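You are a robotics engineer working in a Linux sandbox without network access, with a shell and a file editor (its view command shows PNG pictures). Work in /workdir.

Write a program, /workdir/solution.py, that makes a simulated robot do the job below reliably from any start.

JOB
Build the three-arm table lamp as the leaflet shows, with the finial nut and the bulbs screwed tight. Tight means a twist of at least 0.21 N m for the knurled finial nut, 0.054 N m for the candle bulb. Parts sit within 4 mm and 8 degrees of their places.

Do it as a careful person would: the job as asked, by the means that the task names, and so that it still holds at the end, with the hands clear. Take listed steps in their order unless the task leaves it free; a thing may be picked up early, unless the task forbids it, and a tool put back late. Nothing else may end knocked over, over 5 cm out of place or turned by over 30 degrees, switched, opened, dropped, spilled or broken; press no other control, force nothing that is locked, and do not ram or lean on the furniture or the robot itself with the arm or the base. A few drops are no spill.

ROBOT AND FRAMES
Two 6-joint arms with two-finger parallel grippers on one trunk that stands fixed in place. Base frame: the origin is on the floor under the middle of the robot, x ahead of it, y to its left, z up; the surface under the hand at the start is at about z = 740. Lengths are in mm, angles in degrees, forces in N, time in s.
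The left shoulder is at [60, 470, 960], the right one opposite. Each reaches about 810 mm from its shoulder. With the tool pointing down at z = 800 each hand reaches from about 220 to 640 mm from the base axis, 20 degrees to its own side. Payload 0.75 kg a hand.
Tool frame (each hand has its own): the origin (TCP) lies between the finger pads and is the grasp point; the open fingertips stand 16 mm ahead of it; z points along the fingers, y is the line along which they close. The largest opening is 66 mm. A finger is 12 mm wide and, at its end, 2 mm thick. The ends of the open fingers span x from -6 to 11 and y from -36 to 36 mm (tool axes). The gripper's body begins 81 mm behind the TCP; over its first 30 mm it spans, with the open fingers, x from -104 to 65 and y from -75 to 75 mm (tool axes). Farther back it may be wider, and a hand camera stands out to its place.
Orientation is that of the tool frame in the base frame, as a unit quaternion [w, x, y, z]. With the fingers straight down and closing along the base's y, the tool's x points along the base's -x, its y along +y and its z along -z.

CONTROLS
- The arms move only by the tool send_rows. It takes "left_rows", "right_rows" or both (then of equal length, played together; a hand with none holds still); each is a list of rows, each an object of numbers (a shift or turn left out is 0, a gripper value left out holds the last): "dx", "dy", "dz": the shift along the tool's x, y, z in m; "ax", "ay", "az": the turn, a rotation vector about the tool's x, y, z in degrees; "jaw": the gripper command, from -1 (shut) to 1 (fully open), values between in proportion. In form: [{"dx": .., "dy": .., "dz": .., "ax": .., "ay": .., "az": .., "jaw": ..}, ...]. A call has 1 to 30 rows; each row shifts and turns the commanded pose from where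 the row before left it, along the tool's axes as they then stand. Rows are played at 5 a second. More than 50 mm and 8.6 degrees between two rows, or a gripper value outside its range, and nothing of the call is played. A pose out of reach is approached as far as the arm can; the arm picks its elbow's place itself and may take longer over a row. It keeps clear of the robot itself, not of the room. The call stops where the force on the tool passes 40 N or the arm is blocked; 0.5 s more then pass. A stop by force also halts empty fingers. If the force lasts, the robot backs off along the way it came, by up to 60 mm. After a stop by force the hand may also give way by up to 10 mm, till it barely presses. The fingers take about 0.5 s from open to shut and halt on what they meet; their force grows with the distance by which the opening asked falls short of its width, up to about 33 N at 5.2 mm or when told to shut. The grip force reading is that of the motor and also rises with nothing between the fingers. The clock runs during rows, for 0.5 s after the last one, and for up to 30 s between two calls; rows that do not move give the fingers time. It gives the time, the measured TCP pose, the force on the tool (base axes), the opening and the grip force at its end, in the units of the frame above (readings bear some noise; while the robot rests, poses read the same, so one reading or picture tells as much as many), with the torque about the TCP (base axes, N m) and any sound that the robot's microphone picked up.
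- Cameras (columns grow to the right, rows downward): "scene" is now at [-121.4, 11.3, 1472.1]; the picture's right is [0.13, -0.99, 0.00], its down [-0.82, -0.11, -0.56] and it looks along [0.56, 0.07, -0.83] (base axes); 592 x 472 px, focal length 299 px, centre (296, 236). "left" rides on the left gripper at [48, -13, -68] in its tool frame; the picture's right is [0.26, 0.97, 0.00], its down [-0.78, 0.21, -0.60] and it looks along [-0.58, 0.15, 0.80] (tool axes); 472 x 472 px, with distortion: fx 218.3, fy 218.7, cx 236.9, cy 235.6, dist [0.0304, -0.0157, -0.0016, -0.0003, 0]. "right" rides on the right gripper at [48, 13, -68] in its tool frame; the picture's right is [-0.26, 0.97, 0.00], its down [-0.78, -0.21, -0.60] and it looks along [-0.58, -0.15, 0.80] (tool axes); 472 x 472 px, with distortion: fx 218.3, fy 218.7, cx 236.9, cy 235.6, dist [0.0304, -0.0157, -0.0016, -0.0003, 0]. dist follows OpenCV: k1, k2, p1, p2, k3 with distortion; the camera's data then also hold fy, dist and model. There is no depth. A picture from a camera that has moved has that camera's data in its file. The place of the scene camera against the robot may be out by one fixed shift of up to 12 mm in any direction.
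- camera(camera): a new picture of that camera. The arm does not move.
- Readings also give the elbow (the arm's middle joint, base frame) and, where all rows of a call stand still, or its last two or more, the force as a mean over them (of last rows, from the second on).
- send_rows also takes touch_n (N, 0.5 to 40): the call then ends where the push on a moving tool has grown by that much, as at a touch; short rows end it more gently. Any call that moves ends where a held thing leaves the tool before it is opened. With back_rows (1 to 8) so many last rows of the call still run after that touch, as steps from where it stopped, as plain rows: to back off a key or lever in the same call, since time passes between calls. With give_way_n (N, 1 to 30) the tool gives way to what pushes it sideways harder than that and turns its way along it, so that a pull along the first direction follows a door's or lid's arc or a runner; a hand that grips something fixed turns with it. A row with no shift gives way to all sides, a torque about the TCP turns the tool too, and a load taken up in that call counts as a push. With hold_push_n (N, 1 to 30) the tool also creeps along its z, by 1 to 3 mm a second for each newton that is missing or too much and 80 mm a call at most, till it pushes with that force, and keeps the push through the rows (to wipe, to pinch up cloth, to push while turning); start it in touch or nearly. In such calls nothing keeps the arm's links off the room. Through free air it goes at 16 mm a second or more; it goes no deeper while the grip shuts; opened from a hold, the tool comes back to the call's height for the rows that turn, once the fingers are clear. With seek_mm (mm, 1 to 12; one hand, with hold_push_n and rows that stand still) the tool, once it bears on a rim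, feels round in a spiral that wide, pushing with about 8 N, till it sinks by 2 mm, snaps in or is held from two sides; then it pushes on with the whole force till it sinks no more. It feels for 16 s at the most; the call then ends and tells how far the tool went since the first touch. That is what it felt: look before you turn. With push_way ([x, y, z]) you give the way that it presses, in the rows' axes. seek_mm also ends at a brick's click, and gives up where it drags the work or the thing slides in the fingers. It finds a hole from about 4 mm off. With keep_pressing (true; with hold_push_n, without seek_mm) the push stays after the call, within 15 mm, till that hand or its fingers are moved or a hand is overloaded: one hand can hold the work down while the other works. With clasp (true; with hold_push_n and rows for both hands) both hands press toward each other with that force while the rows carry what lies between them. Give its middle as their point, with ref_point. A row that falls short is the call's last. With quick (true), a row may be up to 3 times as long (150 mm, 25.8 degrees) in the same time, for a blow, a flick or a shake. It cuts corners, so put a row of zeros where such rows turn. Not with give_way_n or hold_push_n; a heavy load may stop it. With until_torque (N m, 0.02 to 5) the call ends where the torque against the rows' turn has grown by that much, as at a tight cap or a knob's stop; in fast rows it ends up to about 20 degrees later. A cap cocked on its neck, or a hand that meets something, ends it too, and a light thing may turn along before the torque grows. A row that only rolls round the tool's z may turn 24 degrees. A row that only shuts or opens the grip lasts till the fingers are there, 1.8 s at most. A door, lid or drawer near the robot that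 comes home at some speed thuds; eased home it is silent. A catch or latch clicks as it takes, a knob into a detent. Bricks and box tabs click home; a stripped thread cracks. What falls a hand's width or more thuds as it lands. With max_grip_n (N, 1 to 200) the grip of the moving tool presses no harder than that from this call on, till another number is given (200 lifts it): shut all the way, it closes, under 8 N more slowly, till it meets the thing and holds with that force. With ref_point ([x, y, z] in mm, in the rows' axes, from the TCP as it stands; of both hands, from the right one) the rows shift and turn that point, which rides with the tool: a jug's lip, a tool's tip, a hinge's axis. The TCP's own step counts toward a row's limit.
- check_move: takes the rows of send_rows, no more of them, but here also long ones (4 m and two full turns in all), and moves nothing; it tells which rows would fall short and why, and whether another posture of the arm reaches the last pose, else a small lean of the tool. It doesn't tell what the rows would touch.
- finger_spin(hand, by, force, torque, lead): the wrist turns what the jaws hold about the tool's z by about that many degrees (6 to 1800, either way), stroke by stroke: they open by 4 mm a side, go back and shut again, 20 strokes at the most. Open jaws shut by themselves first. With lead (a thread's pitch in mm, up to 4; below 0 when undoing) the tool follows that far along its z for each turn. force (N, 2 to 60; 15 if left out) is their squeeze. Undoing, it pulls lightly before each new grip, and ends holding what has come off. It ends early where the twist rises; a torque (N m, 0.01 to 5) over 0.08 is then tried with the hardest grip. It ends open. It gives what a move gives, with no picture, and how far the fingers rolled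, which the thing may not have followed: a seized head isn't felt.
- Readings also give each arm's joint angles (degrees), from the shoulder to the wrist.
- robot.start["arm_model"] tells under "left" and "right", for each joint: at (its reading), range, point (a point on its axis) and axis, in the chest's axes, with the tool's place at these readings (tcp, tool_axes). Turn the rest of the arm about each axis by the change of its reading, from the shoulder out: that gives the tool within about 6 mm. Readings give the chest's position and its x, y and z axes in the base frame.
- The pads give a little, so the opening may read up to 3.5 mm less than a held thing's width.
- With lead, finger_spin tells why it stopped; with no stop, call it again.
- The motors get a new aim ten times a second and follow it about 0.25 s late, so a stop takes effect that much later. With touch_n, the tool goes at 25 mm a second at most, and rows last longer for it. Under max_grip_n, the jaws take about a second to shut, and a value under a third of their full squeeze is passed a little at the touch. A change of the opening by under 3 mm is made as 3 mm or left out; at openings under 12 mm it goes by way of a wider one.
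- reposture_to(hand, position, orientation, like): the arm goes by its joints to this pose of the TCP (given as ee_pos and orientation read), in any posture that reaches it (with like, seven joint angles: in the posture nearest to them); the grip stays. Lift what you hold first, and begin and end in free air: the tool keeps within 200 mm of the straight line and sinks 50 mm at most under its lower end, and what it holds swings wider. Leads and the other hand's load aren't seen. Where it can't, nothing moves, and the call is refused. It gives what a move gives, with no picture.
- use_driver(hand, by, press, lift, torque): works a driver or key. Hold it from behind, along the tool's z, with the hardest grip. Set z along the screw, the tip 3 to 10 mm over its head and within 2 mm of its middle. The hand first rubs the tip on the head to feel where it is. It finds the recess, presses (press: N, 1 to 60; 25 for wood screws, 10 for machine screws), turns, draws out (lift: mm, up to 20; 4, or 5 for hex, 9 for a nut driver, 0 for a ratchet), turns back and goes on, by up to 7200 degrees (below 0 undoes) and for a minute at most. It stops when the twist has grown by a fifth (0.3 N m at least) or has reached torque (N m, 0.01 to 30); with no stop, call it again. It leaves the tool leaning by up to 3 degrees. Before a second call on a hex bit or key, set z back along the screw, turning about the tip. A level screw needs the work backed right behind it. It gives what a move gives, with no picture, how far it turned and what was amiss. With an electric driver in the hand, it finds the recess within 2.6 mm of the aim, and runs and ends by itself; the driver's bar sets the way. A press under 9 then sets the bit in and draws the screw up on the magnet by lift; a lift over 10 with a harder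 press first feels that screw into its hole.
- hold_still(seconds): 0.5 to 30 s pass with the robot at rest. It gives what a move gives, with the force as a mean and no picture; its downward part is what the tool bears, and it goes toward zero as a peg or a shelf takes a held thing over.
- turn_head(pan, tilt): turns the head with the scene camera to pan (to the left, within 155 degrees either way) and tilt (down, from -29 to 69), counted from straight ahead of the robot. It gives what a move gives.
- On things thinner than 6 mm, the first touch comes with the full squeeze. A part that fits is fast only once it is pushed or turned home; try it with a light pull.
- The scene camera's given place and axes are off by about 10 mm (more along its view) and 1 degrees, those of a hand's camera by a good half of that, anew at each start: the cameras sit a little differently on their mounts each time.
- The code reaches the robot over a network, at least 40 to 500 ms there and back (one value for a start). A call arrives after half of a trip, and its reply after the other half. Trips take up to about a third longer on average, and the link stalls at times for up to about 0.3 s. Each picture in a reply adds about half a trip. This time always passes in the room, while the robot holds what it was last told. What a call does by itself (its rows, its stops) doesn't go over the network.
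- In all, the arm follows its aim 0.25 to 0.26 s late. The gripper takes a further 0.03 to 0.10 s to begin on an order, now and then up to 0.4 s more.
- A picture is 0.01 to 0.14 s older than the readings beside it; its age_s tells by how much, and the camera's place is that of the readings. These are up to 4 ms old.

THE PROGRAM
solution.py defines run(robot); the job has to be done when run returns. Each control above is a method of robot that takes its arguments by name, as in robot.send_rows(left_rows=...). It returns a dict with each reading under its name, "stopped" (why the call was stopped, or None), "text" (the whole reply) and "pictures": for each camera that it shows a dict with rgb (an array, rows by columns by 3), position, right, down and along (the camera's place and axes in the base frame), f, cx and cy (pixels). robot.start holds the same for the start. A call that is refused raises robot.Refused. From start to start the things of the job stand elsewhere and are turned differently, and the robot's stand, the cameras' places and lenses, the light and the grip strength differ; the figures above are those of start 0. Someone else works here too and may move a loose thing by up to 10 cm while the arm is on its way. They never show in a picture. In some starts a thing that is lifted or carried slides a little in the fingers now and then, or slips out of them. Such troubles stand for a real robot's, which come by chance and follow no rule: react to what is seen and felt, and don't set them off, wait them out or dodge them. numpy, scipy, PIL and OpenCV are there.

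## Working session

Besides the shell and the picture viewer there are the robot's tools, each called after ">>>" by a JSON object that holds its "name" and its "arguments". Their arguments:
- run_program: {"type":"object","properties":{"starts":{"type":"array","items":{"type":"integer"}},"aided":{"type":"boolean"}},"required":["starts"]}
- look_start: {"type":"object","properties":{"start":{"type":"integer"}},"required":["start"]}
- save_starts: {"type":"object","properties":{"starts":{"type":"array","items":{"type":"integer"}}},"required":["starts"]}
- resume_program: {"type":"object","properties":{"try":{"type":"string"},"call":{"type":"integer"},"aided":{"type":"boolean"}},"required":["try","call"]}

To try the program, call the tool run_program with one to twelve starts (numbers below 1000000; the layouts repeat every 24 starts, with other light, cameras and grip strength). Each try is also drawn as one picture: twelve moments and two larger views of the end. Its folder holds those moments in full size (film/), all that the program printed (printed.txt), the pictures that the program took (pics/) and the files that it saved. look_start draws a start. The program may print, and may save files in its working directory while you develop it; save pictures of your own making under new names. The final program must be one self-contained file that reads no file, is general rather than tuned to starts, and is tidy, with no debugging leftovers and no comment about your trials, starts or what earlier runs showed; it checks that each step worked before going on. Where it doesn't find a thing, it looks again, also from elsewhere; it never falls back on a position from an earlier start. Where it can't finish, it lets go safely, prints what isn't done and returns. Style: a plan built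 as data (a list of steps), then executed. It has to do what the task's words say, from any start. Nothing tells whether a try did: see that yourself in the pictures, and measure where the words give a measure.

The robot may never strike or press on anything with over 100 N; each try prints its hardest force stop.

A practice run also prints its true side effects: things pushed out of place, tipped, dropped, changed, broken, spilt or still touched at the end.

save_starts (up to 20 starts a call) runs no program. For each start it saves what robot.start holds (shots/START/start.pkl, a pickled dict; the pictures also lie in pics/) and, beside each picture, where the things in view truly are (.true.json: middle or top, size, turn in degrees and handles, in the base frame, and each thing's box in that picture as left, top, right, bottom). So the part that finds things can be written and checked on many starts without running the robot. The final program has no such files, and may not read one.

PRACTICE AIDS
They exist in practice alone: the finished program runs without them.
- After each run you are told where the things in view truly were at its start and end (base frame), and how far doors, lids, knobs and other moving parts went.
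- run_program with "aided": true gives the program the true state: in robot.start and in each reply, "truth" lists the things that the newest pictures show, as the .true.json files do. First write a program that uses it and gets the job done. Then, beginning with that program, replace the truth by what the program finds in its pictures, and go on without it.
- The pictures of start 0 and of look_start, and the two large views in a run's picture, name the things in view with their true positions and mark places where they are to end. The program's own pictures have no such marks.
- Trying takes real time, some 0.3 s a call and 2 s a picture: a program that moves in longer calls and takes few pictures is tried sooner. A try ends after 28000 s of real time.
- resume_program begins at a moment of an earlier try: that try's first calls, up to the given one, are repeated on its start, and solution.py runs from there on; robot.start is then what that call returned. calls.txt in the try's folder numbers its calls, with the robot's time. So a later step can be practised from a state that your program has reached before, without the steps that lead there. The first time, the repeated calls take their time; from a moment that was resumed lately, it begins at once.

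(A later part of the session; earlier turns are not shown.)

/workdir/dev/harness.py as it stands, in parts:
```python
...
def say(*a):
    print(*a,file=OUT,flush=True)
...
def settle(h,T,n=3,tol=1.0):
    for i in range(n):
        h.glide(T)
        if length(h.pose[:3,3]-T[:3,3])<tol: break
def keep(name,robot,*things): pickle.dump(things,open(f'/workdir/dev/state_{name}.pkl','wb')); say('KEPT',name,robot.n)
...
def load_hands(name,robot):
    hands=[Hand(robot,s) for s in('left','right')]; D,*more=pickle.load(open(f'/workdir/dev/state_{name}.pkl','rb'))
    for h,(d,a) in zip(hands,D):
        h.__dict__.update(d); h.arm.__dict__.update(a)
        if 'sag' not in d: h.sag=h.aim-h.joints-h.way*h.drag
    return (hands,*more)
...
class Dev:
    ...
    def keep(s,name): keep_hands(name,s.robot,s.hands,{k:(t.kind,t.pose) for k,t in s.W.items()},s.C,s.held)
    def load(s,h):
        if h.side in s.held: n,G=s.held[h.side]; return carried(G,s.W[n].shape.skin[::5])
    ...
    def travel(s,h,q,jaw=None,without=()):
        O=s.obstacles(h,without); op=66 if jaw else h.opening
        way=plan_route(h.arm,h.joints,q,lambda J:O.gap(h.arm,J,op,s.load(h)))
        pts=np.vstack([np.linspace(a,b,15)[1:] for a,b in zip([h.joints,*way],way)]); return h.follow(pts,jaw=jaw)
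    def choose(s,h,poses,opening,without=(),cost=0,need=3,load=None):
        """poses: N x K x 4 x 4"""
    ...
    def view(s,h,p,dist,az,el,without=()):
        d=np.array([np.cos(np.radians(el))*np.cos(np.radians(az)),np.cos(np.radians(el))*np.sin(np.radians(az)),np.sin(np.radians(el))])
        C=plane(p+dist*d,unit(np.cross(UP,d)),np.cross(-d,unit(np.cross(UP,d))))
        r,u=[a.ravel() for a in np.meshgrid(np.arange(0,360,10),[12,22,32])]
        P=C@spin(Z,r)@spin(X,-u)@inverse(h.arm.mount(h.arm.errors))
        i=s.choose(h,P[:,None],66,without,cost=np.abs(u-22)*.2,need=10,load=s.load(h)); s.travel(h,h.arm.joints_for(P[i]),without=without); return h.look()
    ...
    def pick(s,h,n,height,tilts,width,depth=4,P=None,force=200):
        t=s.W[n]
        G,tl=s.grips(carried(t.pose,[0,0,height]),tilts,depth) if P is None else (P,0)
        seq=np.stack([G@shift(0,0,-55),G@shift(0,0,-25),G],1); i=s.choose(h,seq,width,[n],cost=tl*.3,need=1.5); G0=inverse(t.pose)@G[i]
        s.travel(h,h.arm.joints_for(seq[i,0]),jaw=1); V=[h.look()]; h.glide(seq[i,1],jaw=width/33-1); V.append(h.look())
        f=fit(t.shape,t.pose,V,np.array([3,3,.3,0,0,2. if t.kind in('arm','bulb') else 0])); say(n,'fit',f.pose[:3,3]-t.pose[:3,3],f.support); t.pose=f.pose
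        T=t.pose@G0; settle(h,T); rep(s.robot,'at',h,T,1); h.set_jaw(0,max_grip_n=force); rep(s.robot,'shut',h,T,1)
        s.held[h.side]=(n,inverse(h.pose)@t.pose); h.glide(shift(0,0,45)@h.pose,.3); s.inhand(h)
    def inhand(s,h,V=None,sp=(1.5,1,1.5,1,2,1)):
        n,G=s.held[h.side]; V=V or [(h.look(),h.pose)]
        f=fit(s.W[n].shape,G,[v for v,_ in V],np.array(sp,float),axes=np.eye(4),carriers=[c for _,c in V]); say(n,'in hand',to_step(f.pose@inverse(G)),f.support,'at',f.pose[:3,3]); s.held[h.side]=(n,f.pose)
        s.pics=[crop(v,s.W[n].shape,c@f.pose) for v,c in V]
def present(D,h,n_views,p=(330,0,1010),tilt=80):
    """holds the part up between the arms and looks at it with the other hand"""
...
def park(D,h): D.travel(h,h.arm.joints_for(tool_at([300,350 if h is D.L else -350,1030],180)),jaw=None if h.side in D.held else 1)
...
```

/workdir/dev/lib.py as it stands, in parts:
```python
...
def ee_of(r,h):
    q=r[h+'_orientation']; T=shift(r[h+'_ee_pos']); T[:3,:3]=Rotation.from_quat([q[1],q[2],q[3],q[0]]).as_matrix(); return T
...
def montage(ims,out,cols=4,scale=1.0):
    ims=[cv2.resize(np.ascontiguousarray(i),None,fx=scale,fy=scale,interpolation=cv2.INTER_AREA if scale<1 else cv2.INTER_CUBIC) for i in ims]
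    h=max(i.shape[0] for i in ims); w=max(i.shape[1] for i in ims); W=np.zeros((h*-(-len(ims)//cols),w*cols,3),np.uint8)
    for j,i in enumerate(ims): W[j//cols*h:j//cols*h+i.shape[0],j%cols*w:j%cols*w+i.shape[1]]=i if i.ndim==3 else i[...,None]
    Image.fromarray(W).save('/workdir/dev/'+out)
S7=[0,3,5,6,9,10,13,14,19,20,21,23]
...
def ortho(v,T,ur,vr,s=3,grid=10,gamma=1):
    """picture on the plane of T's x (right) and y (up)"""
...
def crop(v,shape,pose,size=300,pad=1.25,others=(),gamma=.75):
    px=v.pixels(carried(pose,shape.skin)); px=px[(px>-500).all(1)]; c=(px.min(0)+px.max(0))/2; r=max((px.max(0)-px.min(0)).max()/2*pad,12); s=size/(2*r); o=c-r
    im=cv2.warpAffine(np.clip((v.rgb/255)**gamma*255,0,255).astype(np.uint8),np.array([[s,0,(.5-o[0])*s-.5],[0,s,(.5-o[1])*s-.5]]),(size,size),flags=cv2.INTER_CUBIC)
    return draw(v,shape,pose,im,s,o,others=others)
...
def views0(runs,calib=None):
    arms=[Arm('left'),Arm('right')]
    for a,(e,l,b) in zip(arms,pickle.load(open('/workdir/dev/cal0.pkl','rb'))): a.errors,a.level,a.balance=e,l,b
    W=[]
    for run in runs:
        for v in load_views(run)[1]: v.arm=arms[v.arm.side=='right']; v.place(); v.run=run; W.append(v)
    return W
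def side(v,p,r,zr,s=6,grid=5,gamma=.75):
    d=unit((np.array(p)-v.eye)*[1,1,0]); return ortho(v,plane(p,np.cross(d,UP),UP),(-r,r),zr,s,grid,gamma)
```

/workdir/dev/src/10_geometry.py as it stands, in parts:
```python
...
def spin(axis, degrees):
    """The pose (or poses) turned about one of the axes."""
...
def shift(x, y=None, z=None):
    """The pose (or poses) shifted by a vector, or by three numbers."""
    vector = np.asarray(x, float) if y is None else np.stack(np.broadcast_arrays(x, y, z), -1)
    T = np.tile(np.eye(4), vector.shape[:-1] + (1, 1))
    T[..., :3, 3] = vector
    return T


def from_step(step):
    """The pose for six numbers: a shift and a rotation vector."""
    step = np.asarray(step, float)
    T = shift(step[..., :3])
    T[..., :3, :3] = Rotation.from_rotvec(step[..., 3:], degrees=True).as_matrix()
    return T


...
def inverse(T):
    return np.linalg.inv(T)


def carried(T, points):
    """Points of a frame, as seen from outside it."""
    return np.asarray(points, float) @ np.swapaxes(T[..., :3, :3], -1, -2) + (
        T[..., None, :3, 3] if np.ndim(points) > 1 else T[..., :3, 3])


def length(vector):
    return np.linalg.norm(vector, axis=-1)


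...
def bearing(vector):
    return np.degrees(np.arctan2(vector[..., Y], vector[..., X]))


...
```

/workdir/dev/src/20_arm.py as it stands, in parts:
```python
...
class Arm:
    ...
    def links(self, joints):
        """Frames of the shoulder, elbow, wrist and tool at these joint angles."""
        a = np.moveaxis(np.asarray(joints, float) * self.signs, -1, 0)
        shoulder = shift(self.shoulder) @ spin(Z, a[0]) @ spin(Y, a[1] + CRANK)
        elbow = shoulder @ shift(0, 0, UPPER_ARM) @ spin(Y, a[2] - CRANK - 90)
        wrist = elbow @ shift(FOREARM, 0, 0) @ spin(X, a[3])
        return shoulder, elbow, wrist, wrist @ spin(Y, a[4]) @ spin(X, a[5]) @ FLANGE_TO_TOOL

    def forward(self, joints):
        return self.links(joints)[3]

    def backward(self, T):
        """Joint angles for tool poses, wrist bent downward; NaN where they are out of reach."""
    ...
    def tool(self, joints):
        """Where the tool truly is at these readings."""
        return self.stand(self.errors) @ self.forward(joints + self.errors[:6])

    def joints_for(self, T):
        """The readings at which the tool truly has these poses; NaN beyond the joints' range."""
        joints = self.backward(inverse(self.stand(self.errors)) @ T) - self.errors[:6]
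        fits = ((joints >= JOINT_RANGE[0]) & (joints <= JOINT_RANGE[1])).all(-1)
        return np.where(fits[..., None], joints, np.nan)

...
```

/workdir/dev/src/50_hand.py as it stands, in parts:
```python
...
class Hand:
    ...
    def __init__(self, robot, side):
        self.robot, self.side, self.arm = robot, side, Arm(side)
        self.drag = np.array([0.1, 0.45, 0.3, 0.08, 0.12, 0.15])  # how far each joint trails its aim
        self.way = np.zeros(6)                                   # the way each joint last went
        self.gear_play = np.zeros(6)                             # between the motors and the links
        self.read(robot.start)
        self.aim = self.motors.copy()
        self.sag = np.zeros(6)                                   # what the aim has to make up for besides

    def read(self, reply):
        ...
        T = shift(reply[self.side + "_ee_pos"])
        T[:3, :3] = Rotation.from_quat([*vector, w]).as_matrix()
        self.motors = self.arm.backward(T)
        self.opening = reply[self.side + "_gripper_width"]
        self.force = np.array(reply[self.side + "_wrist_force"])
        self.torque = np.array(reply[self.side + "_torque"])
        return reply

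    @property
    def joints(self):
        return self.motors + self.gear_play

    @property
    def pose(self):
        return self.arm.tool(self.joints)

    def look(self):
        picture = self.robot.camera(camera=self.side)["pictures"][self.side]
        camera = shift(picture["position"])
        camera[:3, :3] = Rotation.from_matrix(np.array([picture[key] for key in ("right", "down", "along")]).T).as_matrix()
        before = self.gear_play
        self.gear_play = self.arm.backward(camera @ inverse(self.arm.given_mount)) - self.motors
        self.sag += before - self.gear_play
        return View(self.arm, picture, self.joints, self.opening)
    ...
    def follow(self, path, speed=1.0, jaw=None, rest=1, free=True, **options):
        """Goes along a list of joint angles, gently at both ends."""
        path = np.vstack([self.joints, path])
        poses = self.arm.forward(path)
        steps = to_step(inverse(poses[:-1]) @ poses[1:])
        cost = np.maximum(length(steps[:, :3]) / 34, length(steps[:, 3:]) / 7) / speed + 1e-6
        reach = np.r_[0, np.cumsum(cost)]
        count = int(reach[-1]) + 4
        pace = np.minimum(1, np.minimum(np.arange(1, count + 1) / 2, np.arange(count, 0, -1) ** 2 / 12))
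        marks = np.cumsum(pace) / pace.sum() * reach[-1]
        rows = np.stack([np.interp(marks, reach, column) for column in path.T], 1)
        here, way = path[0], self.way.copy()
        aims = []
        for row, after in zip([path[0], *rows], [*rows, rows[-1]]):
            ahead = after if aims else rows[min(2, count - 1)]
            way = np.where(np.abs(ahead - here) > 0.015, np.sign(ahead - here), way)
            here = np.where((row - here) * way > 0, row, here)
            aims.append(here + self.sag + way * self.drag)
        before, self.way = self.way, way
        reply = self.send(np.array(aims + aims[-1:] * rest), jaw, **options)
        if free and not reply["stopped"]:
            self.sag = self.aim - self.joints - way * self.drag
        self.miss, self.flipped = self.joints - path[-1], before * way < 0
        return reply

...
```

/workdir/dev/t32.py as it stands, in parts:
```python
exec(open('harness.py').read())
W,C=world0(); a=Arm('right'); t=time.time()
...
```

```bash
cd /workdir/dev; cat > t33.py <<'E'
from lib import *
def trace(run,state,side='right'):
    L=pickle.load(open(f'/workdir/runs/{run}/log.pkl','rb')); D=pickle.load(open(f'state_{state}.pkl','rb'))[0][side=='right']; a=Arm(side)
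    A=a.forward(D[0]['aim']); q0=D[0]['motors']; aim0=D[0]['aim']
    for i,e in enumerate(L):
        if e['name']=='send_rows' and side+'_rows' in e['kw']:
            for r in e['kw'][side+'_rows']: A=A@from_step([r[k]*s for k,s in zip(('dx','dy','dz','ax','ay','az'),(1000,)*3+(1,)*3)])
            aim=a.backward(A); q=a.backward(ee_of(e['r'],side))
            print(i,len(e['kw'][side+'_rows']),'daim',(aim-aim0)[:5],'dq',(q-q0)[:5],'aim-q',aim-q); q0,aim0=q,aim
np.set_printoptions(precision=2,formatter={'float':lambda x:'%5.2f'%x})
trace('019_start0','c')
E
python t33.py
```

```text
2 7 daim [-0.90 -2.56 -1.24  1.78  1.73] dq [-0.80 -0.69 -1.53  1.65  1.91] aim-q [-0.02 -1.09  0.75 -0.36 -0.63  0.08]
4 6 daim [-0.32 -0.27  3.13  0.93 -3.34] dq [-0.21 -0.47  2.43  0.70 -3.02] aim-q [-0.13 -0.89  1.45 -0.13 -0.95  0.11]
5 6 daim [-0.11  1.10  0.10  0.23 -0.08] dq [-0.18  0.01  0.52  0.50 -0.42] aim-q [-0.07  0.20  1.03 -0.39 -0.61  0.54]
6 6 daim [ 0.27  0.19 -1.02 -0.43  0.58] dq [ 0.02  0.02 -0.24 -0.07  0.32] aim-q [ 0.18  0.38  0.25 -0.75 -0.34  0.55]
7 11 daim [ 0.04  1.00  2.89 -0.33 -3.47] dq [ 0.08  0.32  2.44 -0.44 -3.36] aim-q [ 0.14  1.06  0.70 -0.64 -0.45  0.67]
8 17 daim [-0.23  6.49  6.93 -0.95 -13.25] dq [ 0.01  6.22  6.89 -1.13 -12.77] aim-q [-0.10  1.33  0.73 -0.46 -0.93  0.42]
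9 6 daim [ 0.08 -0.96  0.12 -0.29  0.35] dq [ 0.01  0.11 -0.20  0.03  0.26] aim-q [-0.03  0.27  1.06 -0.78 -0.84  0.45]
10 3 daim [-0.00  0.00 -0.00  0.00  0.00] dq [-0.01 -0.04  0.10 -0.20 -0.20] aim-q [-0.02  0.31  0.96 -0.58 -0.64  0.59]
12 10 daim [ 0.56 -4.68 -2.92  0.48  6.32] dq [ 0.31 -3.87 -2.19  0.17  5.97] aim-q [ 0.22 -0.49  0.23 -0.27 -0.30  0.24]
14 16 daim [10.06 18.30 -21.33  3.14  0.99] dq [10.41 16.82 -21.68  3.20  1.70] aim-q [-0.12  0.98  0.58 -0.33 -1.01  0.71]
16 8 daim [-0.46  4.07 -0.73 -0.05 -2.80] dq [-0.44  4.32 -1.06 -0.19 -2.77] aim-q [-0.15  0.74  0.91 -0.18 -1.04  0.54]
18 7 daim [-0.44  2.95 -1.18  0.41 -1.85] dq [-0.54  2.96 -1.13  0.45 -1.63] aim-q [-0.05  0.73  0.86 -0.22 -1.26  0.30]
19 6 daim [ 0.30  0.00 -0.05 -0.36 -0.22] dq [ 0.21  0.15 -0.16 -0.38 -0.29] aim-q [ 0.04  0.58  0.98 -0.20 -1.20  0.31]
20 6 daim [-0.31 -1.06  0.71  0.34  0.30] dq [-0.21  0.01  0.73  0.22 -0.27] aim-q [-0.06 -0.49  0.97 -0.07 -0.62  0.44]
22 3 daim [ 0.00 -0.00  0.00  0.00  0.00] dq [-0.02 -0.11  0.11  0.09 -0.09] aim-q [-0.03 -0.38  0.85 -0.16 -0.53  0.49]
24 10 daim [ 0.20 -4.08 -1.58  0.35  4.94] dq [ 0.10 -3.15 -1.93  0.27  5.39] aim-q [ 0.06 -1.31  1.20 -0.08 -0.98  0.14]
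26 17 daim [-9.34 -16.84  5.06 -3.37 21.57] dq [-9.34 -17.46  5.27 -3.11 21.20] aim-q [ 0.06 -0.69  0.98 -0.34 -0.61  0.66]
28 7 daim [-0.38  2.26  1.08  1.13 -1.89] dq [-0.22  0.88  0.65  0.88 -1.76] aim-q [-0.10  0.69  1.41 -0.09 -0.74  0.36]
29 6 daim [-0.16  0.48  0.43  0.25 -0.13] dq [-0.36  0.68  0.76  0.60 -0.33] aim-q [ 0.09  0.48  1.08 -0.44 -0.55  0.52]
30 6 daim [ 0.40 -1.11 -0.93 -0.51  0.43] dq [ 0.22  0.10 -1.22 -0.28  0.92] aim-q [ 0.27 -0.73  1.37 -0.67 -1.04  0.83]
31 11 daim [-0.23  1.18  4.27 -0.11 -4.30] dq [-0.00 -0.12  4.01 -0.32 -4.31] aim-q [ 0.04  0.58  1.63 -0.46 -1.03  0.47]
32 15 daim [-0.08  4.71  7.04 -0.36 -11.63] dq [ 0.02  4.01  7.13 -0.42 -11.28] aim-q [-0.06  1.28  1.53 -0.40 -1.38  0.75]
33 6 daim [ 0.13 -1.11  0.44 -0.27  0.10] dq [ 0.04 -0.12  0.25 -0.09 -0.27] aim-q [ 0.03  0.29  1.73 -0.58 -1.01  0.90]
34 3 daim [ 0.00  0.00  0.00 -0.00  0.00] dq [ 0.04  0.02  0.37 -0.18 -0.19] aim-q [-0.01  0.27  1.36 -0.40 -0.82  0.88]
36 10 daim [ 0.62 -3.84 -3.61  0.16  6.22] dq [ 0.60 -2.71 -2.68  0.10  5.64] aim-q [ 0.01 -0.86  0.42 -0.34 -0.24 -0.13]
38 22 daim [16.01 12.42 -2.09 -20.65 -38.50] dq [16.20 10.74 -2.26 -20.43 -37.92] aim-q [-0.18  0.83  0.60 -0.56 -0.82  1.27]
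40 8 daim [-0.87  6.85 -7.17  1.11  0.90] dq [-0.86  6.84 -7.04  0.60  0.43] aim-q [-0.19  0.84  0.46 -0.05 -0.35  0.62]
42 7 daim [-0.81  5.81 -7.80  1.64  1.49] dq [-0.81  5.84 -8.13  2.05  1.82] aim-q [-0.18  0.81  0.80 -0.45 -0.68  0.69]
43 6 daim [ 0.00 -0.93  0.93 -0.57 -0.57] dq [-0.01 -0.10  0.44 -0.31 -0.57] aim-q [-0.17 -0.02  1.29 -0.71 -0.69  0.87]
45 3 daim [-0.00  0.00 -0.00  0.00  0.00] dq [-0.00 -0.00  0.11 -0.37 -0.15] aim-q [-0.16 -0.02  1.18 -0.33 -0.54  0.76]
47 10 daim [ 0.22 -4.69 -0.04  1.81  3.89] dq [ 0.09 -2.83 -0.75  1.84  4.59] aim-q [-0.03 -1.89  1.88 -0.36 -1.24  0.80]
49 18 daim [-6.42 -16.97  6.16 -8.62 49.13] dq [-6.23 -19.19  7.03 -9.01 48.27] aim-q [-0.22  0.33  1.01  0.03 -0.37  0.62]
51 7 daim [-0.00  1.80  1.07  0.27 -1.49] dq [ 0.01  1.47  1.21  0.34 -1.36] aim-q [-0.23  0.66  0.87 -0.04 -0.50  0.51]
52 6 daim [ 0.00  0.32 -0.74 -0.23 -0.13] dq [-0.11  0.62 -1.18  0.09  0.02] aim-q [-0.12  0.36  1.32 -0.37 -0.66  0.70]
53 6 daim [ 0.31 -1.20  1.64 -0.16 -0.15] dq [ 0.08 -0.14  1.61 -0.11 -0.42] aim-q [ 0.11 -0.70  1.34 -0.42 -0.39  1.20]
54 9 daim [ 0.02  1.64  1.63 -0.01 -2.29] dq [ 0.08  0.63  1.10 -0.14 -1.68] aim-q [ 0.05  0.31  1.87 -0.29 -1.00  1.06]
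55 12 daim [-0.21  3.30  3.61 -0.18 -5.70] dq [-0.01  2.25  4.67 -0.31 -6.23] aim-q [-0.15  1.36  0.81 -0.17 -0.47  1.01]
56 6 daim [ 0.06 -1.16  0.53 -0.25  0.08] dq [-0.01 -0.00  0.02  0.03  0.15] aim-q [-0.08  0.20  1.32 -0.45 -0.54  0.98]
57 3 daim [ 0.00  0.00 -0.00  0.00  0.00] dq [ 0.02 -0.10  1.20 -0.16 -0.74] aim-q [-0.10  0.30  0.12 -0.29  0.20  0.53]
59 10 daim [ 1.42 -2.91 -3.88  0.46  5.59] dq [ 1.35 -1.50 -4.68  0.14  6.41] aim-q [-0.03 -1.12  0.93  0.04 -0.63  0.40]
```

```bash
cd /workdir/dev; cat > t34.py <<'E'
from lib import *
from scipy.optimize import least_squares
def torques(a,q):
    sh,el,wr,tl=a.links(q); pts=[(sh[...,:3,3]+el[...,:3,3])/2,(el[...,:3,3]+wr[...,:3,3])/2,tl[...,:3,3]-120*tl[...,:3,2]]; m=[.9,1.0,.9]
    fl=wr@spin(Y,(q*a.signs)[...,4])
    axes=[(sh,Z,0),(sh,Y,0),(el,Y,1),(wr,X,2),(wr,Y,2),(fl,X,2)]
    return np.stack([sum(m[k]*9.81e-3*np.sum(np.cross(pts[k]-T[...,:3,3],-UP)*T[...,:3,ax],-1) for k in range(f,3)) for T,ax,f in axes],-1)*a.signs
def data(run,side):
    L=pickle.load(open(f'/workdir/runs/{run}/log.pkl','rb')); a=Arm(side); A=ee_of(L[0]['r'],side); out=[]; way=np.zeros(6)
    for e in L:
        if e['name']=='send_rows' and e['kw'].get(side+'_rows'):
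            P=[A]
            for r in e['kw'][side+'_rows']: A=A@from_step([r.get(k,0)*s for k,s in zip(('dx','dy','dz','ax','ay','az'),(1000,)*3+(1,)*3)]); P.append(A)
            J=a.backward(np.array(P)); d=J[-1]-J
            far=np.abs(d)>np.array([1,3,2,1.5,1.5,1.5]); last=np.array([np.sign(d[np.flatnonzero(far[:,k])[-1],k]) if far[:,k].any() else 0 for k in range(6)])
            if e['r']['stopped']: break
            if np.abs(d).max()>3: out.append((A,a.backward(ee_of(e['r'],side)),last))
    return a,*map(np.array,zip(*out))
np.set_printoptions(precision=2,formatter={'float':lambda x:'%5.2f'%x})
for run in ['006_start0','006_start1','006_start2']+[f'007_start{k}' for k in S7[:6]]:
  for side in('left','right'):
    a,A,q,w=data(run,side); t=torques(a,q)
    def res(x):
        r=a.backward(from_step(x[:6])@A)-q-x[6:12]*t-w*(x[12:18]+x[18:24]*np.abs(t)); return np.r_[np.nan_to_num(r*(w!=0)).ravel(),x[:6]*[.01,.01,.01,.1,.1,.1],x[6:12]*.1,x[18:24]*[9,.5,.5,9,9,9]]
    s=least_squares(res,np.zeros(24),loss='soft_l1',f_scale=.2); x=s.x
    print(run,side[0],len(q),'E',x[:6],'sag',x[7:11],'drag',x[12:18],x[19:21],'sd',s.fun[:len(q)*6].reshape(-1,6).std(0))
print(np.abs(t).min(0),np.abs(t).max(0))
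E
python t34.py
```

```text
006_start0 l 33 E [138.56 -185.96 -55.37  0.33  0.53  0.08] sag [-0.12 -0.05 -1.04 -1.49] drag [ 0.09 -0.51  1.41  0.18  0.00  0.17] [ 0.16 -0.24] sd [ 0.19  0.52  0.65  0.22  0.34  0.30]
006_start0 r 33 E [ 8.42 23.09  8.41  1.17 -0.46 -0.08] sag [-0.12 -0.15 -0.96 -0.38] drag [-0.04  0.29  0.71  0.24  0.32  0.36] [ 0.07 -0.02] sd [ 0.25  0.26  0.58  0.13  0.42  0.25]
006_start1 l 33 E [100.22 -250.62 -5.01  0.96  0.94 -0.26] sag [-0.07 -0.04 -1.64 -1.70] drag [ 0.01  0.13  2.04  0.13 -0.00  0.15] [ 0.08 -0.43] sd [ 0.18  0.59  0.49  0.28  0.33  0.31]
006_start1 r 33 E [13.01 12.98  3.95  0.71 -0.73  0.07] sag [-0.11 -0.10 -0.87 -0.34] drag [ 0.09  0.21  1.56  0.21  0.31  0.31] [ 0.07 -0.26] sd [ 0.20  0.17  0.23  0.14  0.24  0.26]
006_start2 l 33 E [112.30 -271.69 -7.48  0.36  0.64 -0.30] sag [-0.09 -0.06 -0.62 -1.33] drag [ 0.02 -0.03 -1.69  0.21  0.05  0.12] [ 0.09  0.50] sd [ 0.43  0.63  0.40  0.23  0.34  0.44]
006_start2 r 33 E [11.23 11.85  3.13  0.60 -0.50 -0.16] sag [-0.09 -0.13 -0.65 -1.74] drag [ 0.01  0.47  0.25  0.22  0.24  0.35] [ 0.04  0.06] sd [ 0.28  0.30  0.54  0.13  0.36  0.28]
007_start0 l 13 E [15.01 -13.61  3.67 -0.65 -0.69  0.15] sag [-0.09 -0.15 -0.91  0.23] drag [-0.06  0.29  0.64  0.38  0.46  0.19] [ 0.06 -0.06] sd [ 0.21  0.26  0.29  0.25  0.26  0.33]
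007_start0 r 13 E [21.02 24.41  5.87  1.24 -1.06 -0.07] sag [-0.13 -0.24 -1.01 -0.84] drag [ 0.01  0.71  0.99  0.27  0.40  0.05] [ 0.06  0.03] sd [ 0.15  0.40  0.55  0.27  0.40  0.28]
007_start3 l 13 E [17.46 -11.76  4.20 -0.64 -0.95 -0.07] sag [-0.15 -0.12 -0.56 -0.33] drag [ 0.03  0.39  0.69  0.35  0.29  0.12] [ 0.05 -0.04] sd [ 0.13  0.20  0.37  0.18  0.28  0.31]
007_start3 r 13 E [ 4.27 16.59  6.11  0.88 -0.24 -0.10] sag [-0.11 -0.05 -0.59 -0.08] drag [ 0.06  0.35  1.48  0.34  0.40  0.10] [ 0.07 -0.20] sd [ 0.12  0.13  0.22  0.17  0.21  0.14]
007_start5 l 13 E [23.78 -5.54 -0.05 -0.24 -1.17  0.03] sag [-0.10 -0.23 -0.81 -0.84] drag [ 0.04  0.03 -0.49  0.21  0.35  0.26] [ 0.10  0.28] sd [ 0.24  0.19  0.31  0.22  0.16  0.21]
007_start5 r 13 E [ 8.79 15.38  4.86  0.83 -0.43 -0.07] sag [-0.07 -0.12 -0.96 -0.23] drag [-0.03  0.31  0.93  0.26  0.34  0.26] [ 0.06 -0.12] sd [ 0.21  0.18  0.19  0.17  0.21  0.29]
007_start6 l 13 E [11.47 -7.19  0.83 -0.33 -0.52  0.06] sag [-0.06 -0.15 -0.68 -0.62] drag [ 0.04  0.02  0.68  0.32  0.29  0.24] [ 0.11  0.00] sd [ 0.14  0.19  0.21  0.25  0.25  0.34]
007_start6 r 13 E [ 0.25 11.08  4.52  0.60 -0.02 -0.08] sag [-0.07 -0.02 -0.47  0.08] drag [ 0.05  0.32  2.08  0.22  0.51  0.32] [ 0.07 -0.34] sd [ 0.15  0.19  0.27  0.26  0.23  0.18]
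007_start9 l 13 E [10.75  1.58 -1.67  0.13 -0.51  0.05] sag [-0.08 -0.12 -0.78 -0.93] drag [ 0.03  0.12 -0.21  0.30  0.33  0.26] [ 0.10  0.23] sd [ 0.20  0.15  0.27  0.19  0.25  0.17]
007_start9 r 13 E [ 6.14 20.54  7.32  1.18 -0.32  0.06] sag [-0.08 -0.15 -0.70 -1.08] drag [ 0.09 -0.07  0.03  0.41  0.31  0.09] [ 0.11  0.15] sd [ 0.16  0.16  0.26  0.19  0.17  0.30]
007_start10 l 13 E [22.61 -10.05  3.00 -0.54 -1.26 -0.06] sag [-0.16 -0.12 -0.90 -0.31] drag [ 0.09  0.68  1.77  0.33  0.42  0.02] [ 0.03 -0.25] sd [ 0.20  0.23  0.40  0.24  0.37  0.32]
007_start10 r 13 E [15.24 20.78  6.25  1.17 -0.81  0.12] sag [-0.10 -0.20 -0.92 -0.01] drag [ 0.01  0.50  1.42  0.31  0.33 -0.00] [ 0.05 -0.19] sd [ 0.15  0.16  0.29  0.15  0.22  0.16]
[ 0.00  3.79  3.79  0.02  0.01  0.00] [ 0.36  9.61  4.78  0.47  0.66  0.00]
```

```bash
cd /workdir/dev; python - <<'E'
s=open('src/50_hand.py').read()
s=s.replace("""        self.drag = np.array([0.1, 0.45, 0.3, 0.08, 0.12, 0.15])  # how far each joint trails its aim
""","")
s=s.replace("""    @property
    def pose(self):""","""    @property
    def drag(self):
        \"\"\"How far each joint trails its aim.  The shoulder's friction grows with the arm's stretch.\"\"\"
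        stretch = length((self.arm.links(self.joints)[2][:3, 3] - self.arm.shoulder)[:2])
        return np.array([0.08, 0.0018 * stretch, 0.35, 0.12, 0.15, 0.15])

    @property
    def pose(self):""")
s=s.replace("aims = []\n","aims, drag = [], self.drag\n").replace("aims.append(here + self.sag + way * self.drag)","aims.append(here + self.sag + way * drag)")
open('src/50_hand.py','w').write(s)
s=open('harness.py').read()
s=s.replace("h.__dict__.update(d);","d.pop('drag',0); h.__dict__.update(d);")
s=s.replace("""        if length(h.pose[:3,3]-T[:3,3])<tol: break""","""        e=h.pose[:3,3]-T[:3,3]; say('   e',e)
        if length(e[:2])<tol and abs(e[2])<1.5*tol+.7: break""")
open('harness.py','w').write(s)
E
cd ..; tail -1 runs/019_start0/calls.txt; cat > solution.py <<'E'
exec(open('/workdir/dev/harness.py').read())
def experiment(robot):
    D=Dev(robot,'f'); L,R=D.hands; F=D.W['foot'].pose
    for n,z in (('stem',36),('bead',72),('hub',102)): D.W[n].pose[2,3]=749+z
    H=D.W['hub']; top=carried(H.pose,[0,0,26]); V=[D.view(R,top,110,-130,65),D.view(R,top,110,-60,55)]
    f=fit(H.shape,H.pose,V,np.array([2,2,1,0,0,5.])); say('hub',f.pose[:3,3],bearing(f.pose[:3,0]),bearing(H.pose[:3,0]),f.support); H.pose=f.pose
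    pics=[crop(v,H.shape,H.pose) for v in V]+[ortho(V[0],H.pose@shift(0,0,26),(-30,30),(-30,30),5,5)]
    A=D.W['arm0']; mid=carried(A.pose,[40,0,0]); V=[D.view(R,mid,130,180,35),D.view(R,mid,130,-150,70)]
    f=fit(A.shape,A.pose,V,np.array([3,3,3,1,1,2.])); say('arm',f.pose[:3,3],bearing(f.pose[:3,0]),f.support); A.pose=f.pose
    pics+=[crop(v,A.shape,A.pose) for v in V]
    P=np.array([A.pose@shift(3,0,5)@spin(Y,t)@spin(Z,y)@spin(X,180)@shift(-3.5,0,-12.5) for t in(0,10,-10) for y in(0,180)])
    D.pick(R,'arm0',0,0,30,P=P); pics+=D.pics; D.keep('g')
    V=present(D,R,[(130,100,0),(120,60,-25),(120,130,25)],tilt=40); D.inhand(R,V); montage(pics+D.pics,'b.png',4); park(D,L); D.keep('h')
E
```

```text
122 284.1 s camera
```

>>> {"name": "resume_program", "arguments": {"try": "019_start0", "call": 122, "aided": true}}

```text
start 0: the program ran to its end; ended at 348 s after 25 calls; force stops 0; side effects: lamp arm0 is still touched; picture: runs/020_start0/film.png
truly, at the start (base frame, mm): lamp foot middle [513.0, -50.0, 829.0], turned -90.0 degrees; brass stem middle [365.0, -169.0, 767.0], turned 66.0 degrees; china bead middle [400.0, 21.0, 764.0], turned -114.0 degrees; lamp hub middle [423.0, 100.0, 762.0], turned -90.0 degrees; hub cover middle [373.0, -42.0, 756.0], turned -90.0 degrees; lamp arm middle [383.0, -262.0, 800.0], turned -90.0 degrees; drip pan middle [329.0, 180.0, 755.0], turned 77.0 degrees; candle sleeve middle [541.0, 77.0, 763.0], turned 12.0 degrees; tulip shade middle [408.0, 246.0, 783.0], turned 79.0 degrees; lamp arm middle [478.0, -262.0, 800.0], turned -90.0 degrees; drip pan middle [488.0, 188.0, 755.0], turned -90.0 degrees; candle sleeve middle [488.0, 91.0, 763.0], turned 56.0 degrees; tulip shade middle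 [380.0, 382.0, 774.0], turned -44.0 degrees; lamp arm middle [573.0, -262.0, 800.0], turned -90.0 degrees; drip pan middle [583.0, 188.0, 755.0], turned -90.0 degrees; candle sleeve middle [543.0, -159.0, 763.0], turned -45.0 degrees
truly, at the end (base frame, mm): lamp foot middle [434.0, -109.0, 829.0], turned -83.0 degrees; brass stem middle [434.0, -109.0, 803.0], turned 170.0 degrees; china bead middle [434.0, -109.0, 836.0], turned 171.0 degrees; lamp hub middle [434.0, -110.0, 864.0], turned -170.0 degrees; hub cover middle [373.0, -42.0, 756.0], turned -90.0 degrees; lamp arm middle [329.0, -26.0, 975.0], turned -90.0 degrees; drip pan middle [329.0, 180.0, 755.0], turned 77.0 degrees; candle sleeve middle [541.0, 77.0, 763.0], turned 12.0 degrees; tulip shade middle [408.0, 246.0, 783.0], turned 79.0 degrees; lamp arm middle [479.0, -262.0, 800.0], turned -89.0 degrees; drip pan middle [488.0, 188.0, 755.0], turned -90.0 degrees; candle sleeve middle [488.0, 91.0, 763.0], turned 56.0 degrees; tulip shade middle [380.0, 382.0, 774.0], turned -44.0 degrees; lamp arm middle [574.0, -262.0, 800.0], turned -89.0 degrees; drip pan middle [583.0, 188.0, 755.0], turned -90.0 degrees; candle sleeve middle [543.0, -159.0, 763.0], turned -45.0 degrees
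```

```bash
cd /workdir; cut -c1-190 runs/020_start0/out.txt
```

```text
chose (np.float64(2.1592983575273403), np.int64(53), np.float64(12.0)) [ 42.95  31.73  71.6    2.36  69.85 -29.06]
chose (np.float64(1.502044686251293), np.int64(54), np.float64(12.0)) [  34.49   34.82   67.54   24.6    80.37 -103.23]
hub [ 434.28 -109.25  850.84] -170.76613713659168 -169.999999990783 0.40123333506489606
chose (np.float64(5.4597477790084366), np.int64(46), np.float64(12.0)) [ 62.37  24.65 127.24 -73.64  58.76  40.19]
chose (np.float64(2.4940640467316193), np.int64(45), np.float64(12.0)) [ 45.43  11.34 125.72 -33.64  37.75 -55.1 ]
arm [ 383.44 -215.85  793.44] -88.97841036131715 0.27020290757255955
chose (np.float64(15.970143748700629), np.int64(2), np.float64(3.428189516067505)) [ 30.84  24.31 107.58  16.81  48.04 -67.09]
arm0 fit [-0.29 -0.18 -0.14] 0.3795837561901648
   e [-1.95  0.53 -1.28]
   e [2.43 1.38 2.19]
   e [-0.81 -1.31 -1.47]
16 at 321.6 at [ 382.71 -219.07  809.86] err [-0.71 -1.32 -1.36 -0.12  0.38  0.06] F [-0.1  0.4  0.8] M [ 0.02 -0.12 -0.01] w 29.9 0.0 None {}
18 shut 324.3 at [ 383.16 -219.12  810.1 ] err [-0.26 -1.38 -1.12 -0.12  0.48 -0.59] F [-1.   0.2  0.6] M [ 0.12 -0.12 -0.06] w 24.0 32.9 None {}
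arm0 in hand [ 0.62 -0.    0.72 -0.58  0.37  1.08] 0.26972153365424795 at [ 0.56 -0.21 17.8 ]
KEPT g 20
chose (np.float64(1.834138278381868), np.int64(47), np.float64(12.0)) [ 46.55  15.3   93.24  53.85  45.77 -71.1 ]
chose (np.float64(5.434180358489615), np.int64(41), np.float64(12.0)) [ 41.75  34.14 114.74 126.54  79.5  -43.01]
chose (np.float64(4.9115347715677995), np.int64(17), np.float64(12.0)) [  37.15   45.11   79.02   88.71   88.58 -131.05]
no view 120 60 -25 no free way
chose (np.float64(7.110775345009641), np.int64(67), np.float64(12.0)) [  80.9    16.82  115.89 -117.79   45.2   -12.92]
no view 120 130 25 no free way
arm0 in hand [-1.16 -0.67  0.61  0.08  1.11 -0.03] 0.2116538905870142 at [-0.25 -0.9  18.39]
KEPT h 25
```

View /workdir/dev/b.png

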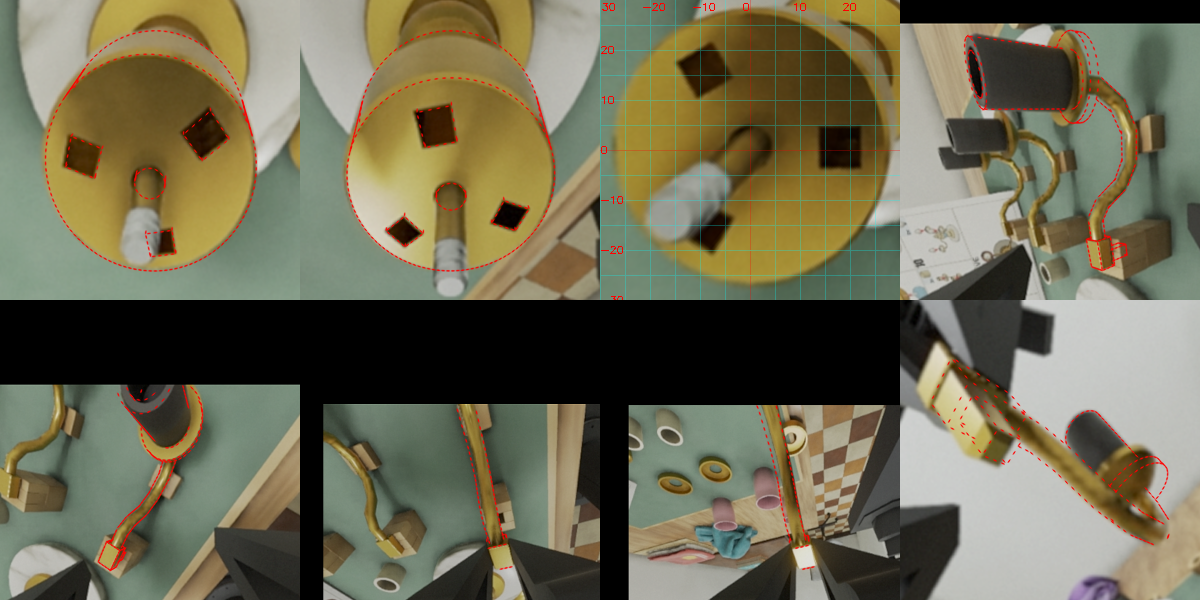

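```bash
cd /workdir/dev; cat > t35.py <<'E'
from lib import *
V=views0(['020_start0']); print([(v.index,v.arm.side,v.opening) for v in V])
v=V[-1]; im=np.clip((v.rgb/255)**.7*255,0,255).astype(np.uint8)
D=pickle.load(open('state_h.pkl','rb')); G=D[3]['right'][1]; T=V[-2].tool@G
A=D[1]['arm0'][1]
ims=[cv2.resize(im,None,fx=1.25,fy=1.25,interpolation=cv2.INTER_CUBIC), ortho(v,T@spin(X,90),(-25,35),(-35,25),10,5,.7)]
ims.append(ortho(V[2],A@shift(0,0,0)@spin(X,90),(-20,110),(-50,60),5,5,.7))
ims.append(ortho(V[-3],V[-3].tool@G@shift(0,0,9),(-25,35),(-30,30),10,5,.7))
print(carried(inverse(T),v.eye),carried(inverse(A),V[2].eye))
montage(ims,'a.png',2)
E
python t35.py
```

```text
[(2, 'right', 66.0), (4, 'right', 66.0), (6, 'right', 66.0), (8, 'right', 66.0), (10, 'right', 66.0), (12, 'right', 29.9), (16, 'right', 29.9), (18, 'right', 24.0), (20, 'right', 11.0), (22, 'right', 11.0), (24, 'left', 66.0)]
[-54.69 -25.73 -76.21] [  40.85 -107.59   76.05]
```

View /workdir/dev/a.png

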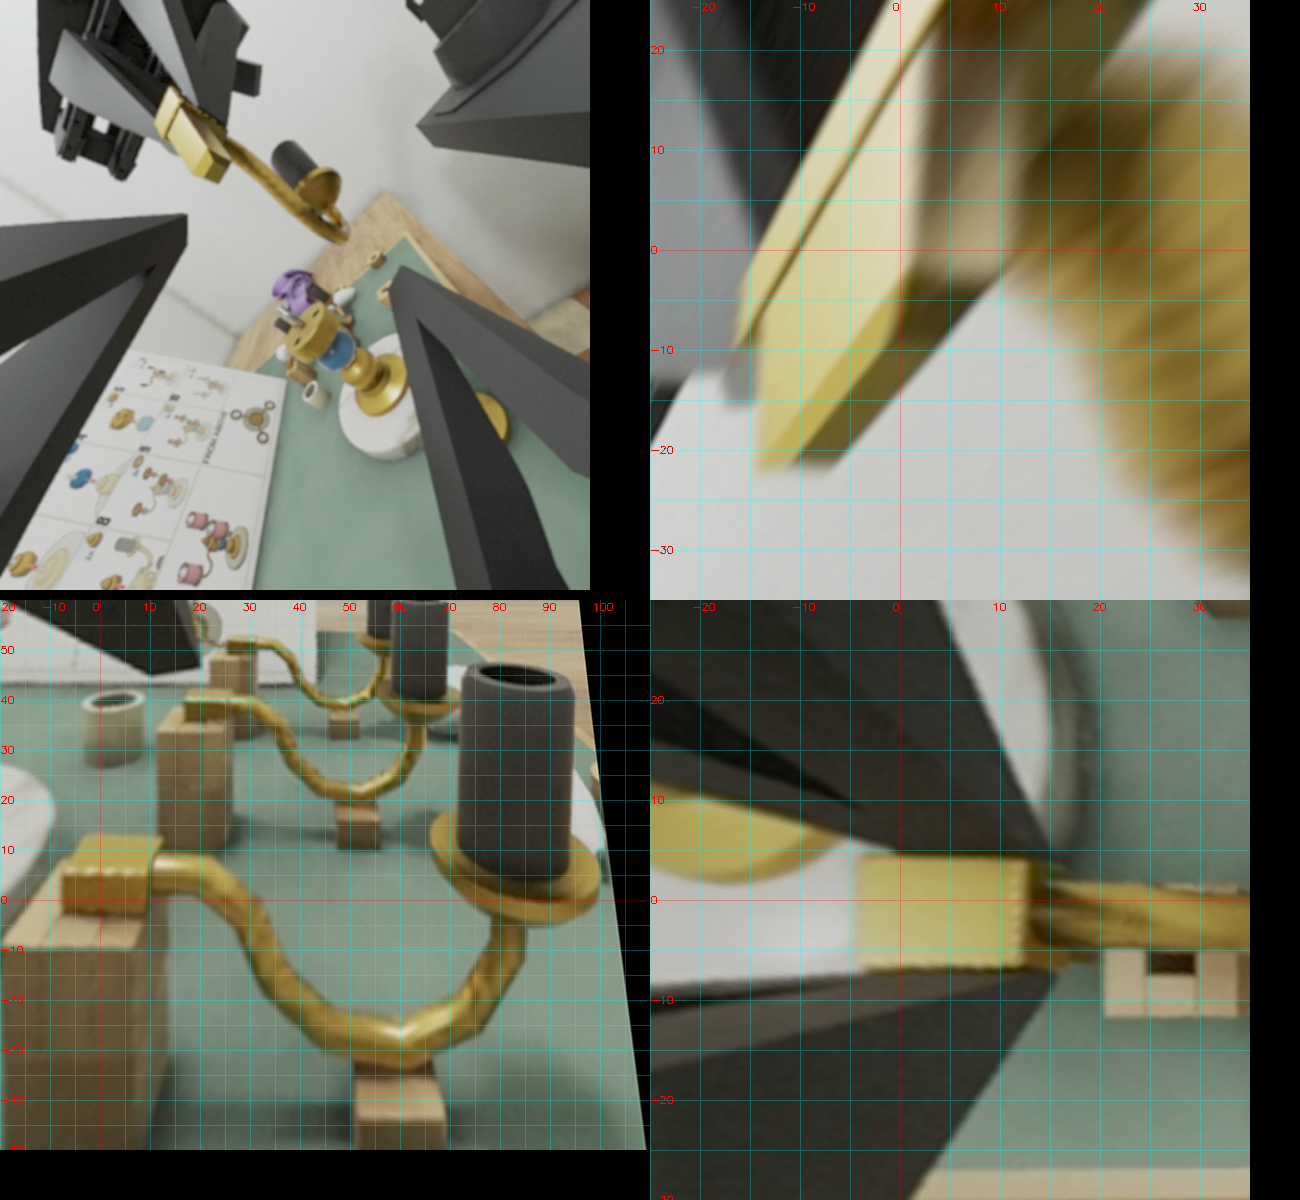

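```bash
cd /workdir; tail -1 runs/020_start0/calls.txt; cat > solution.py <<'E'
exec(open('/workdir/dev/harness.py').read())
def experiment(robot):
    D=Dev(robot,'h'); L,R=D.hands; n,G=D.held['right']
    P=np.array([shift(x,y,1000)@spin(Z,a)@spin(X,t)@inverse(G) for x in(300,330,360) for y in (-20,-60) for a in(0,180,-20,200) for t in(0,15,-15,30,-30)])
    i=D.choose(R,P[:,None],11,load=D.load(R),cost=np.tile([0,3,3,6,6],24)); D.travel(R,R.arm.joints_for(P[i])); V=[(R.look(),R.pose)]; A=R.pose@G; say(A)
    for p,d,az,el in (([5,0,-5],95,90,0),([45,0,0],150,90,5),([0,0,-10],95,90,-35),([0,0,-10],95,125,0),([0,0,-10],95,55,0)):
        try: V.append((D.view(L,carried(A,p),d,az,el),R.pose))
        except Trouble as e:
            park(D,L)
            try: V.append((D.view(L,carried(A,p),d,az,el),R.pose))
            except Trouble as e: say('no',e)
    D.inhand(R,V); park(D,L); D.keep('i')
E
```

```text
147 347.8 s send_rows
```

>>> {"name": "resume_program", "arguments": {"try": "020_start0", "call": 147, "aided": true}}

```text
start 0: the program ran to its end; ended at 406 s after 16 calls; force stops 0; side effects: lamp arm0 is still touched; picture: runs/021_start0/film.png
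truly, at the start (base frame, mm): lamp foot middle [513.0, -50.0, 829.0], turned -90.0 degrees; brass stem middle [365.0, -169.0, 767.0], turned 66.0 degrees; china bead middle [400.0, 21.0, 764.0], turned -114.0 degrees; lamp hub middle [423.0, 100.0, 762.0], turned -90.0 degrees; hub cover middle [373.0, -42.0, 756.0], turned -90.0 degrees; lamp arm middle [383.0, -262.0, 800.0], turned -90.0 degrees; drip pan middle [329.0, 180.0, 755.0], turned 77.0 degrees; candle sleeve middle [541.0, 77.0, 763.0], turned 12.0 degrees; tulip shade middle [408.0, 246.0, 783.0], turned 79.0 degrees; lamp arm middle [478.0, -262.0, 800.0], turned -90.0 degrees; drip pan middle [488.0, 188.0, 755.0], turned -90.0 degrees; candle sleeve middle [488.0, 91.0, 763.0], turned 56.0 degrees; tulip shade middle [380.0, 382.0, 774.0], turned -44.0 degrees; lamp arm middle [573.0, -262.0, 800.0], turned -90.0 degrees; drip pan middle [583.0, 188.0, 755.0], turned -90.0 degrees; candle sleeve middle [543.0, -159.0, 763.0], turned -45.0 degrees
truly, at the end (base frame, mm): lamp foot middle [434.0, -109.0, 829.0], turned -83.0 degrees; brass stem middle [434.0, -109.0, 803.0], turned 170.0 degrees; china bead middle [434.0, -109.0, 836.0], turned 171.0 degrees; lamp hub middle [434.0, -110.0, 864.0], turned -170.0 degrees; hub cover middle [373.0, -42.0, 756.0], turned -90.0 degrees; lamp arm middle [257.0, -72.0, 1000.0], turned -159.0 degrees; drip pan middle [329.0, 180.0, 755.0], turned 77.0 degrees; candle sleeve middle [541.0, 77.0, 763.0], turned 12.0 degrees; tulip shade middle [408.0, 246.0, 783.0], turned 79.0 degrees; lamp arm middle [479.0, -262.0, 800.0], turned -89.0 degrees; drip pan middle [488.0, 188.0, 755.0], turned -90.0 degrees; candle sleeve middle [488.0, 91.0, 763.0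], turned 56.0 degrees; tulip shade middle [380.0, 382.0, 774.0], turned -44.0 degrees; lamp arm middle [574.0, -262.0, 800.0], turned -89.0 degrees; drip pan middle [583.0, 188.0, 755.0], turned -90.0 degrees; tulip shade middle [551.0, 294.0, 783.0], turned 59.0 degrees
Traceback (most recent call last):
  File "<string>", line 23, in run
  File "solution.py", line 12, in experiment
    D.inhand(R,V); park(D,L); D.keep('i')
    ~~~~~~~~^^^^^
  File "<string>", line 112, in inhand
  File "<string>", line 60, in crop
ValueError: zero-size array to reduction operation minimum which has no identity
```

```bash
cd /workdir; cut -c1-190 runs/021_start0/out.txt; cd dev;  cat > t35.py <<'E'
from lib import *
V=views0(['021_start0']); print([(v.index,v.arm.side,v.opening) for v in V])
D=pickle.load(open('state_i.pkl','rb')); G=D[3]['right'][1]; T=V[0].tool@G
ims=[]
for k,v in enumerate(V[1:]):
    e=carried(inverse(T),v.eye); print(e)
    ims.append(ortho(v,T@spin(X,90),(-15,105),(-55,55),4,5,.7) if k==1 else ortho(v,T@shift(0,np.sign(e[1])*3.6,0)@spin(X,90),(-20,28),(-30,14),10,2,.7))
montage(ims,'a.png',3)
E
python t35.py
```

```text
chose (np.float64(2.987771204725447), np.int64(35), np.float64(12.0)) [60.38 17.19 75.82 -4.23 82.44 42.96]
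[[ -0.93   0.36   0.   299.98]
 [ -0.36  -0.93  -0.01 -57.02]
 [ -0.    -0.01   1.   997.51]
 [  0.     0.     0.     1.  ]]
chose (np.float64(5.684292757602204), np.int64(41), np.float64(12.0)) [ 47.92  37.24 100.76 121.13  74.8  -32.63]
chose (np.float64(2.14178208889064), np.int64(48), np.float64(12.0)) [ 47.53  15.72 109.62  97.28  55.69 -78.82]
chose (np.float64(4.085093339580997), np.int64(44), np.float64(11.066025733947754)) [ 49.7   56.47  82.95 132.33 100.63 -71.86]
chose (np.float64(7.422246823394761), np.int64(44), np.float64(11.066025733947754)) [ 49.7   56.47  82.95 132.33 100.63 -71.86]
chose (np.float64(7.94809020668084), np.int64(64), np.float64(10.653616905212402)) [  84.18   29.13  108.38 -132.88   62.64   33.87]
chose (np.float64(6.732544834225993), np.int64(64), np.float64(10.653616905212402)) [  84.18   29.13  108.38 -132.88   62.64   33.87]
chose (np.float64(7.044991867610985), np.int64(69), np.float64(11.85523509979248)) [ 45.77  45.13  89.87 108.29  87.03  57.39]
arm0 in hand [-0.68  0.73 -0.66 -0.84 -1.48  0.58] 0.1320286278382179 at [-1.39  0.1  17.72]
Traceback (most recent call last):
  File "<string>", line 23, in run
  File "solution.py", line 12, in experiment
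    D.inhand(R,V); park(D,L); D.keep('i')
    ~~~~~~~~^^^^^
  File "<string>", line 112, in inhand
  File "<string>", line 60, in crop
ValueError: zero-size array to reduction operation minimum which has no identity

[(2, 'right', 11.0), (4, 'left', 66.0), (6, 'left', 66.0), (9, 'left', 66.0), (13, 'left', 66.0), (16, 'left', 66.0)]Traceback (most recent call last):
  File "/workdir/dev/t35.py", line 3, in <module>
    D=pickle.load(open('state_i.pkl','rb')); G=D[3]['right'][1]; T=V[0].tool@G
                  ~~~~^^^^^^^^^^^^^^^^^^^^
FileNotFoundError: [Errno 2] No such file or directory: 'state_i.pkl'
```

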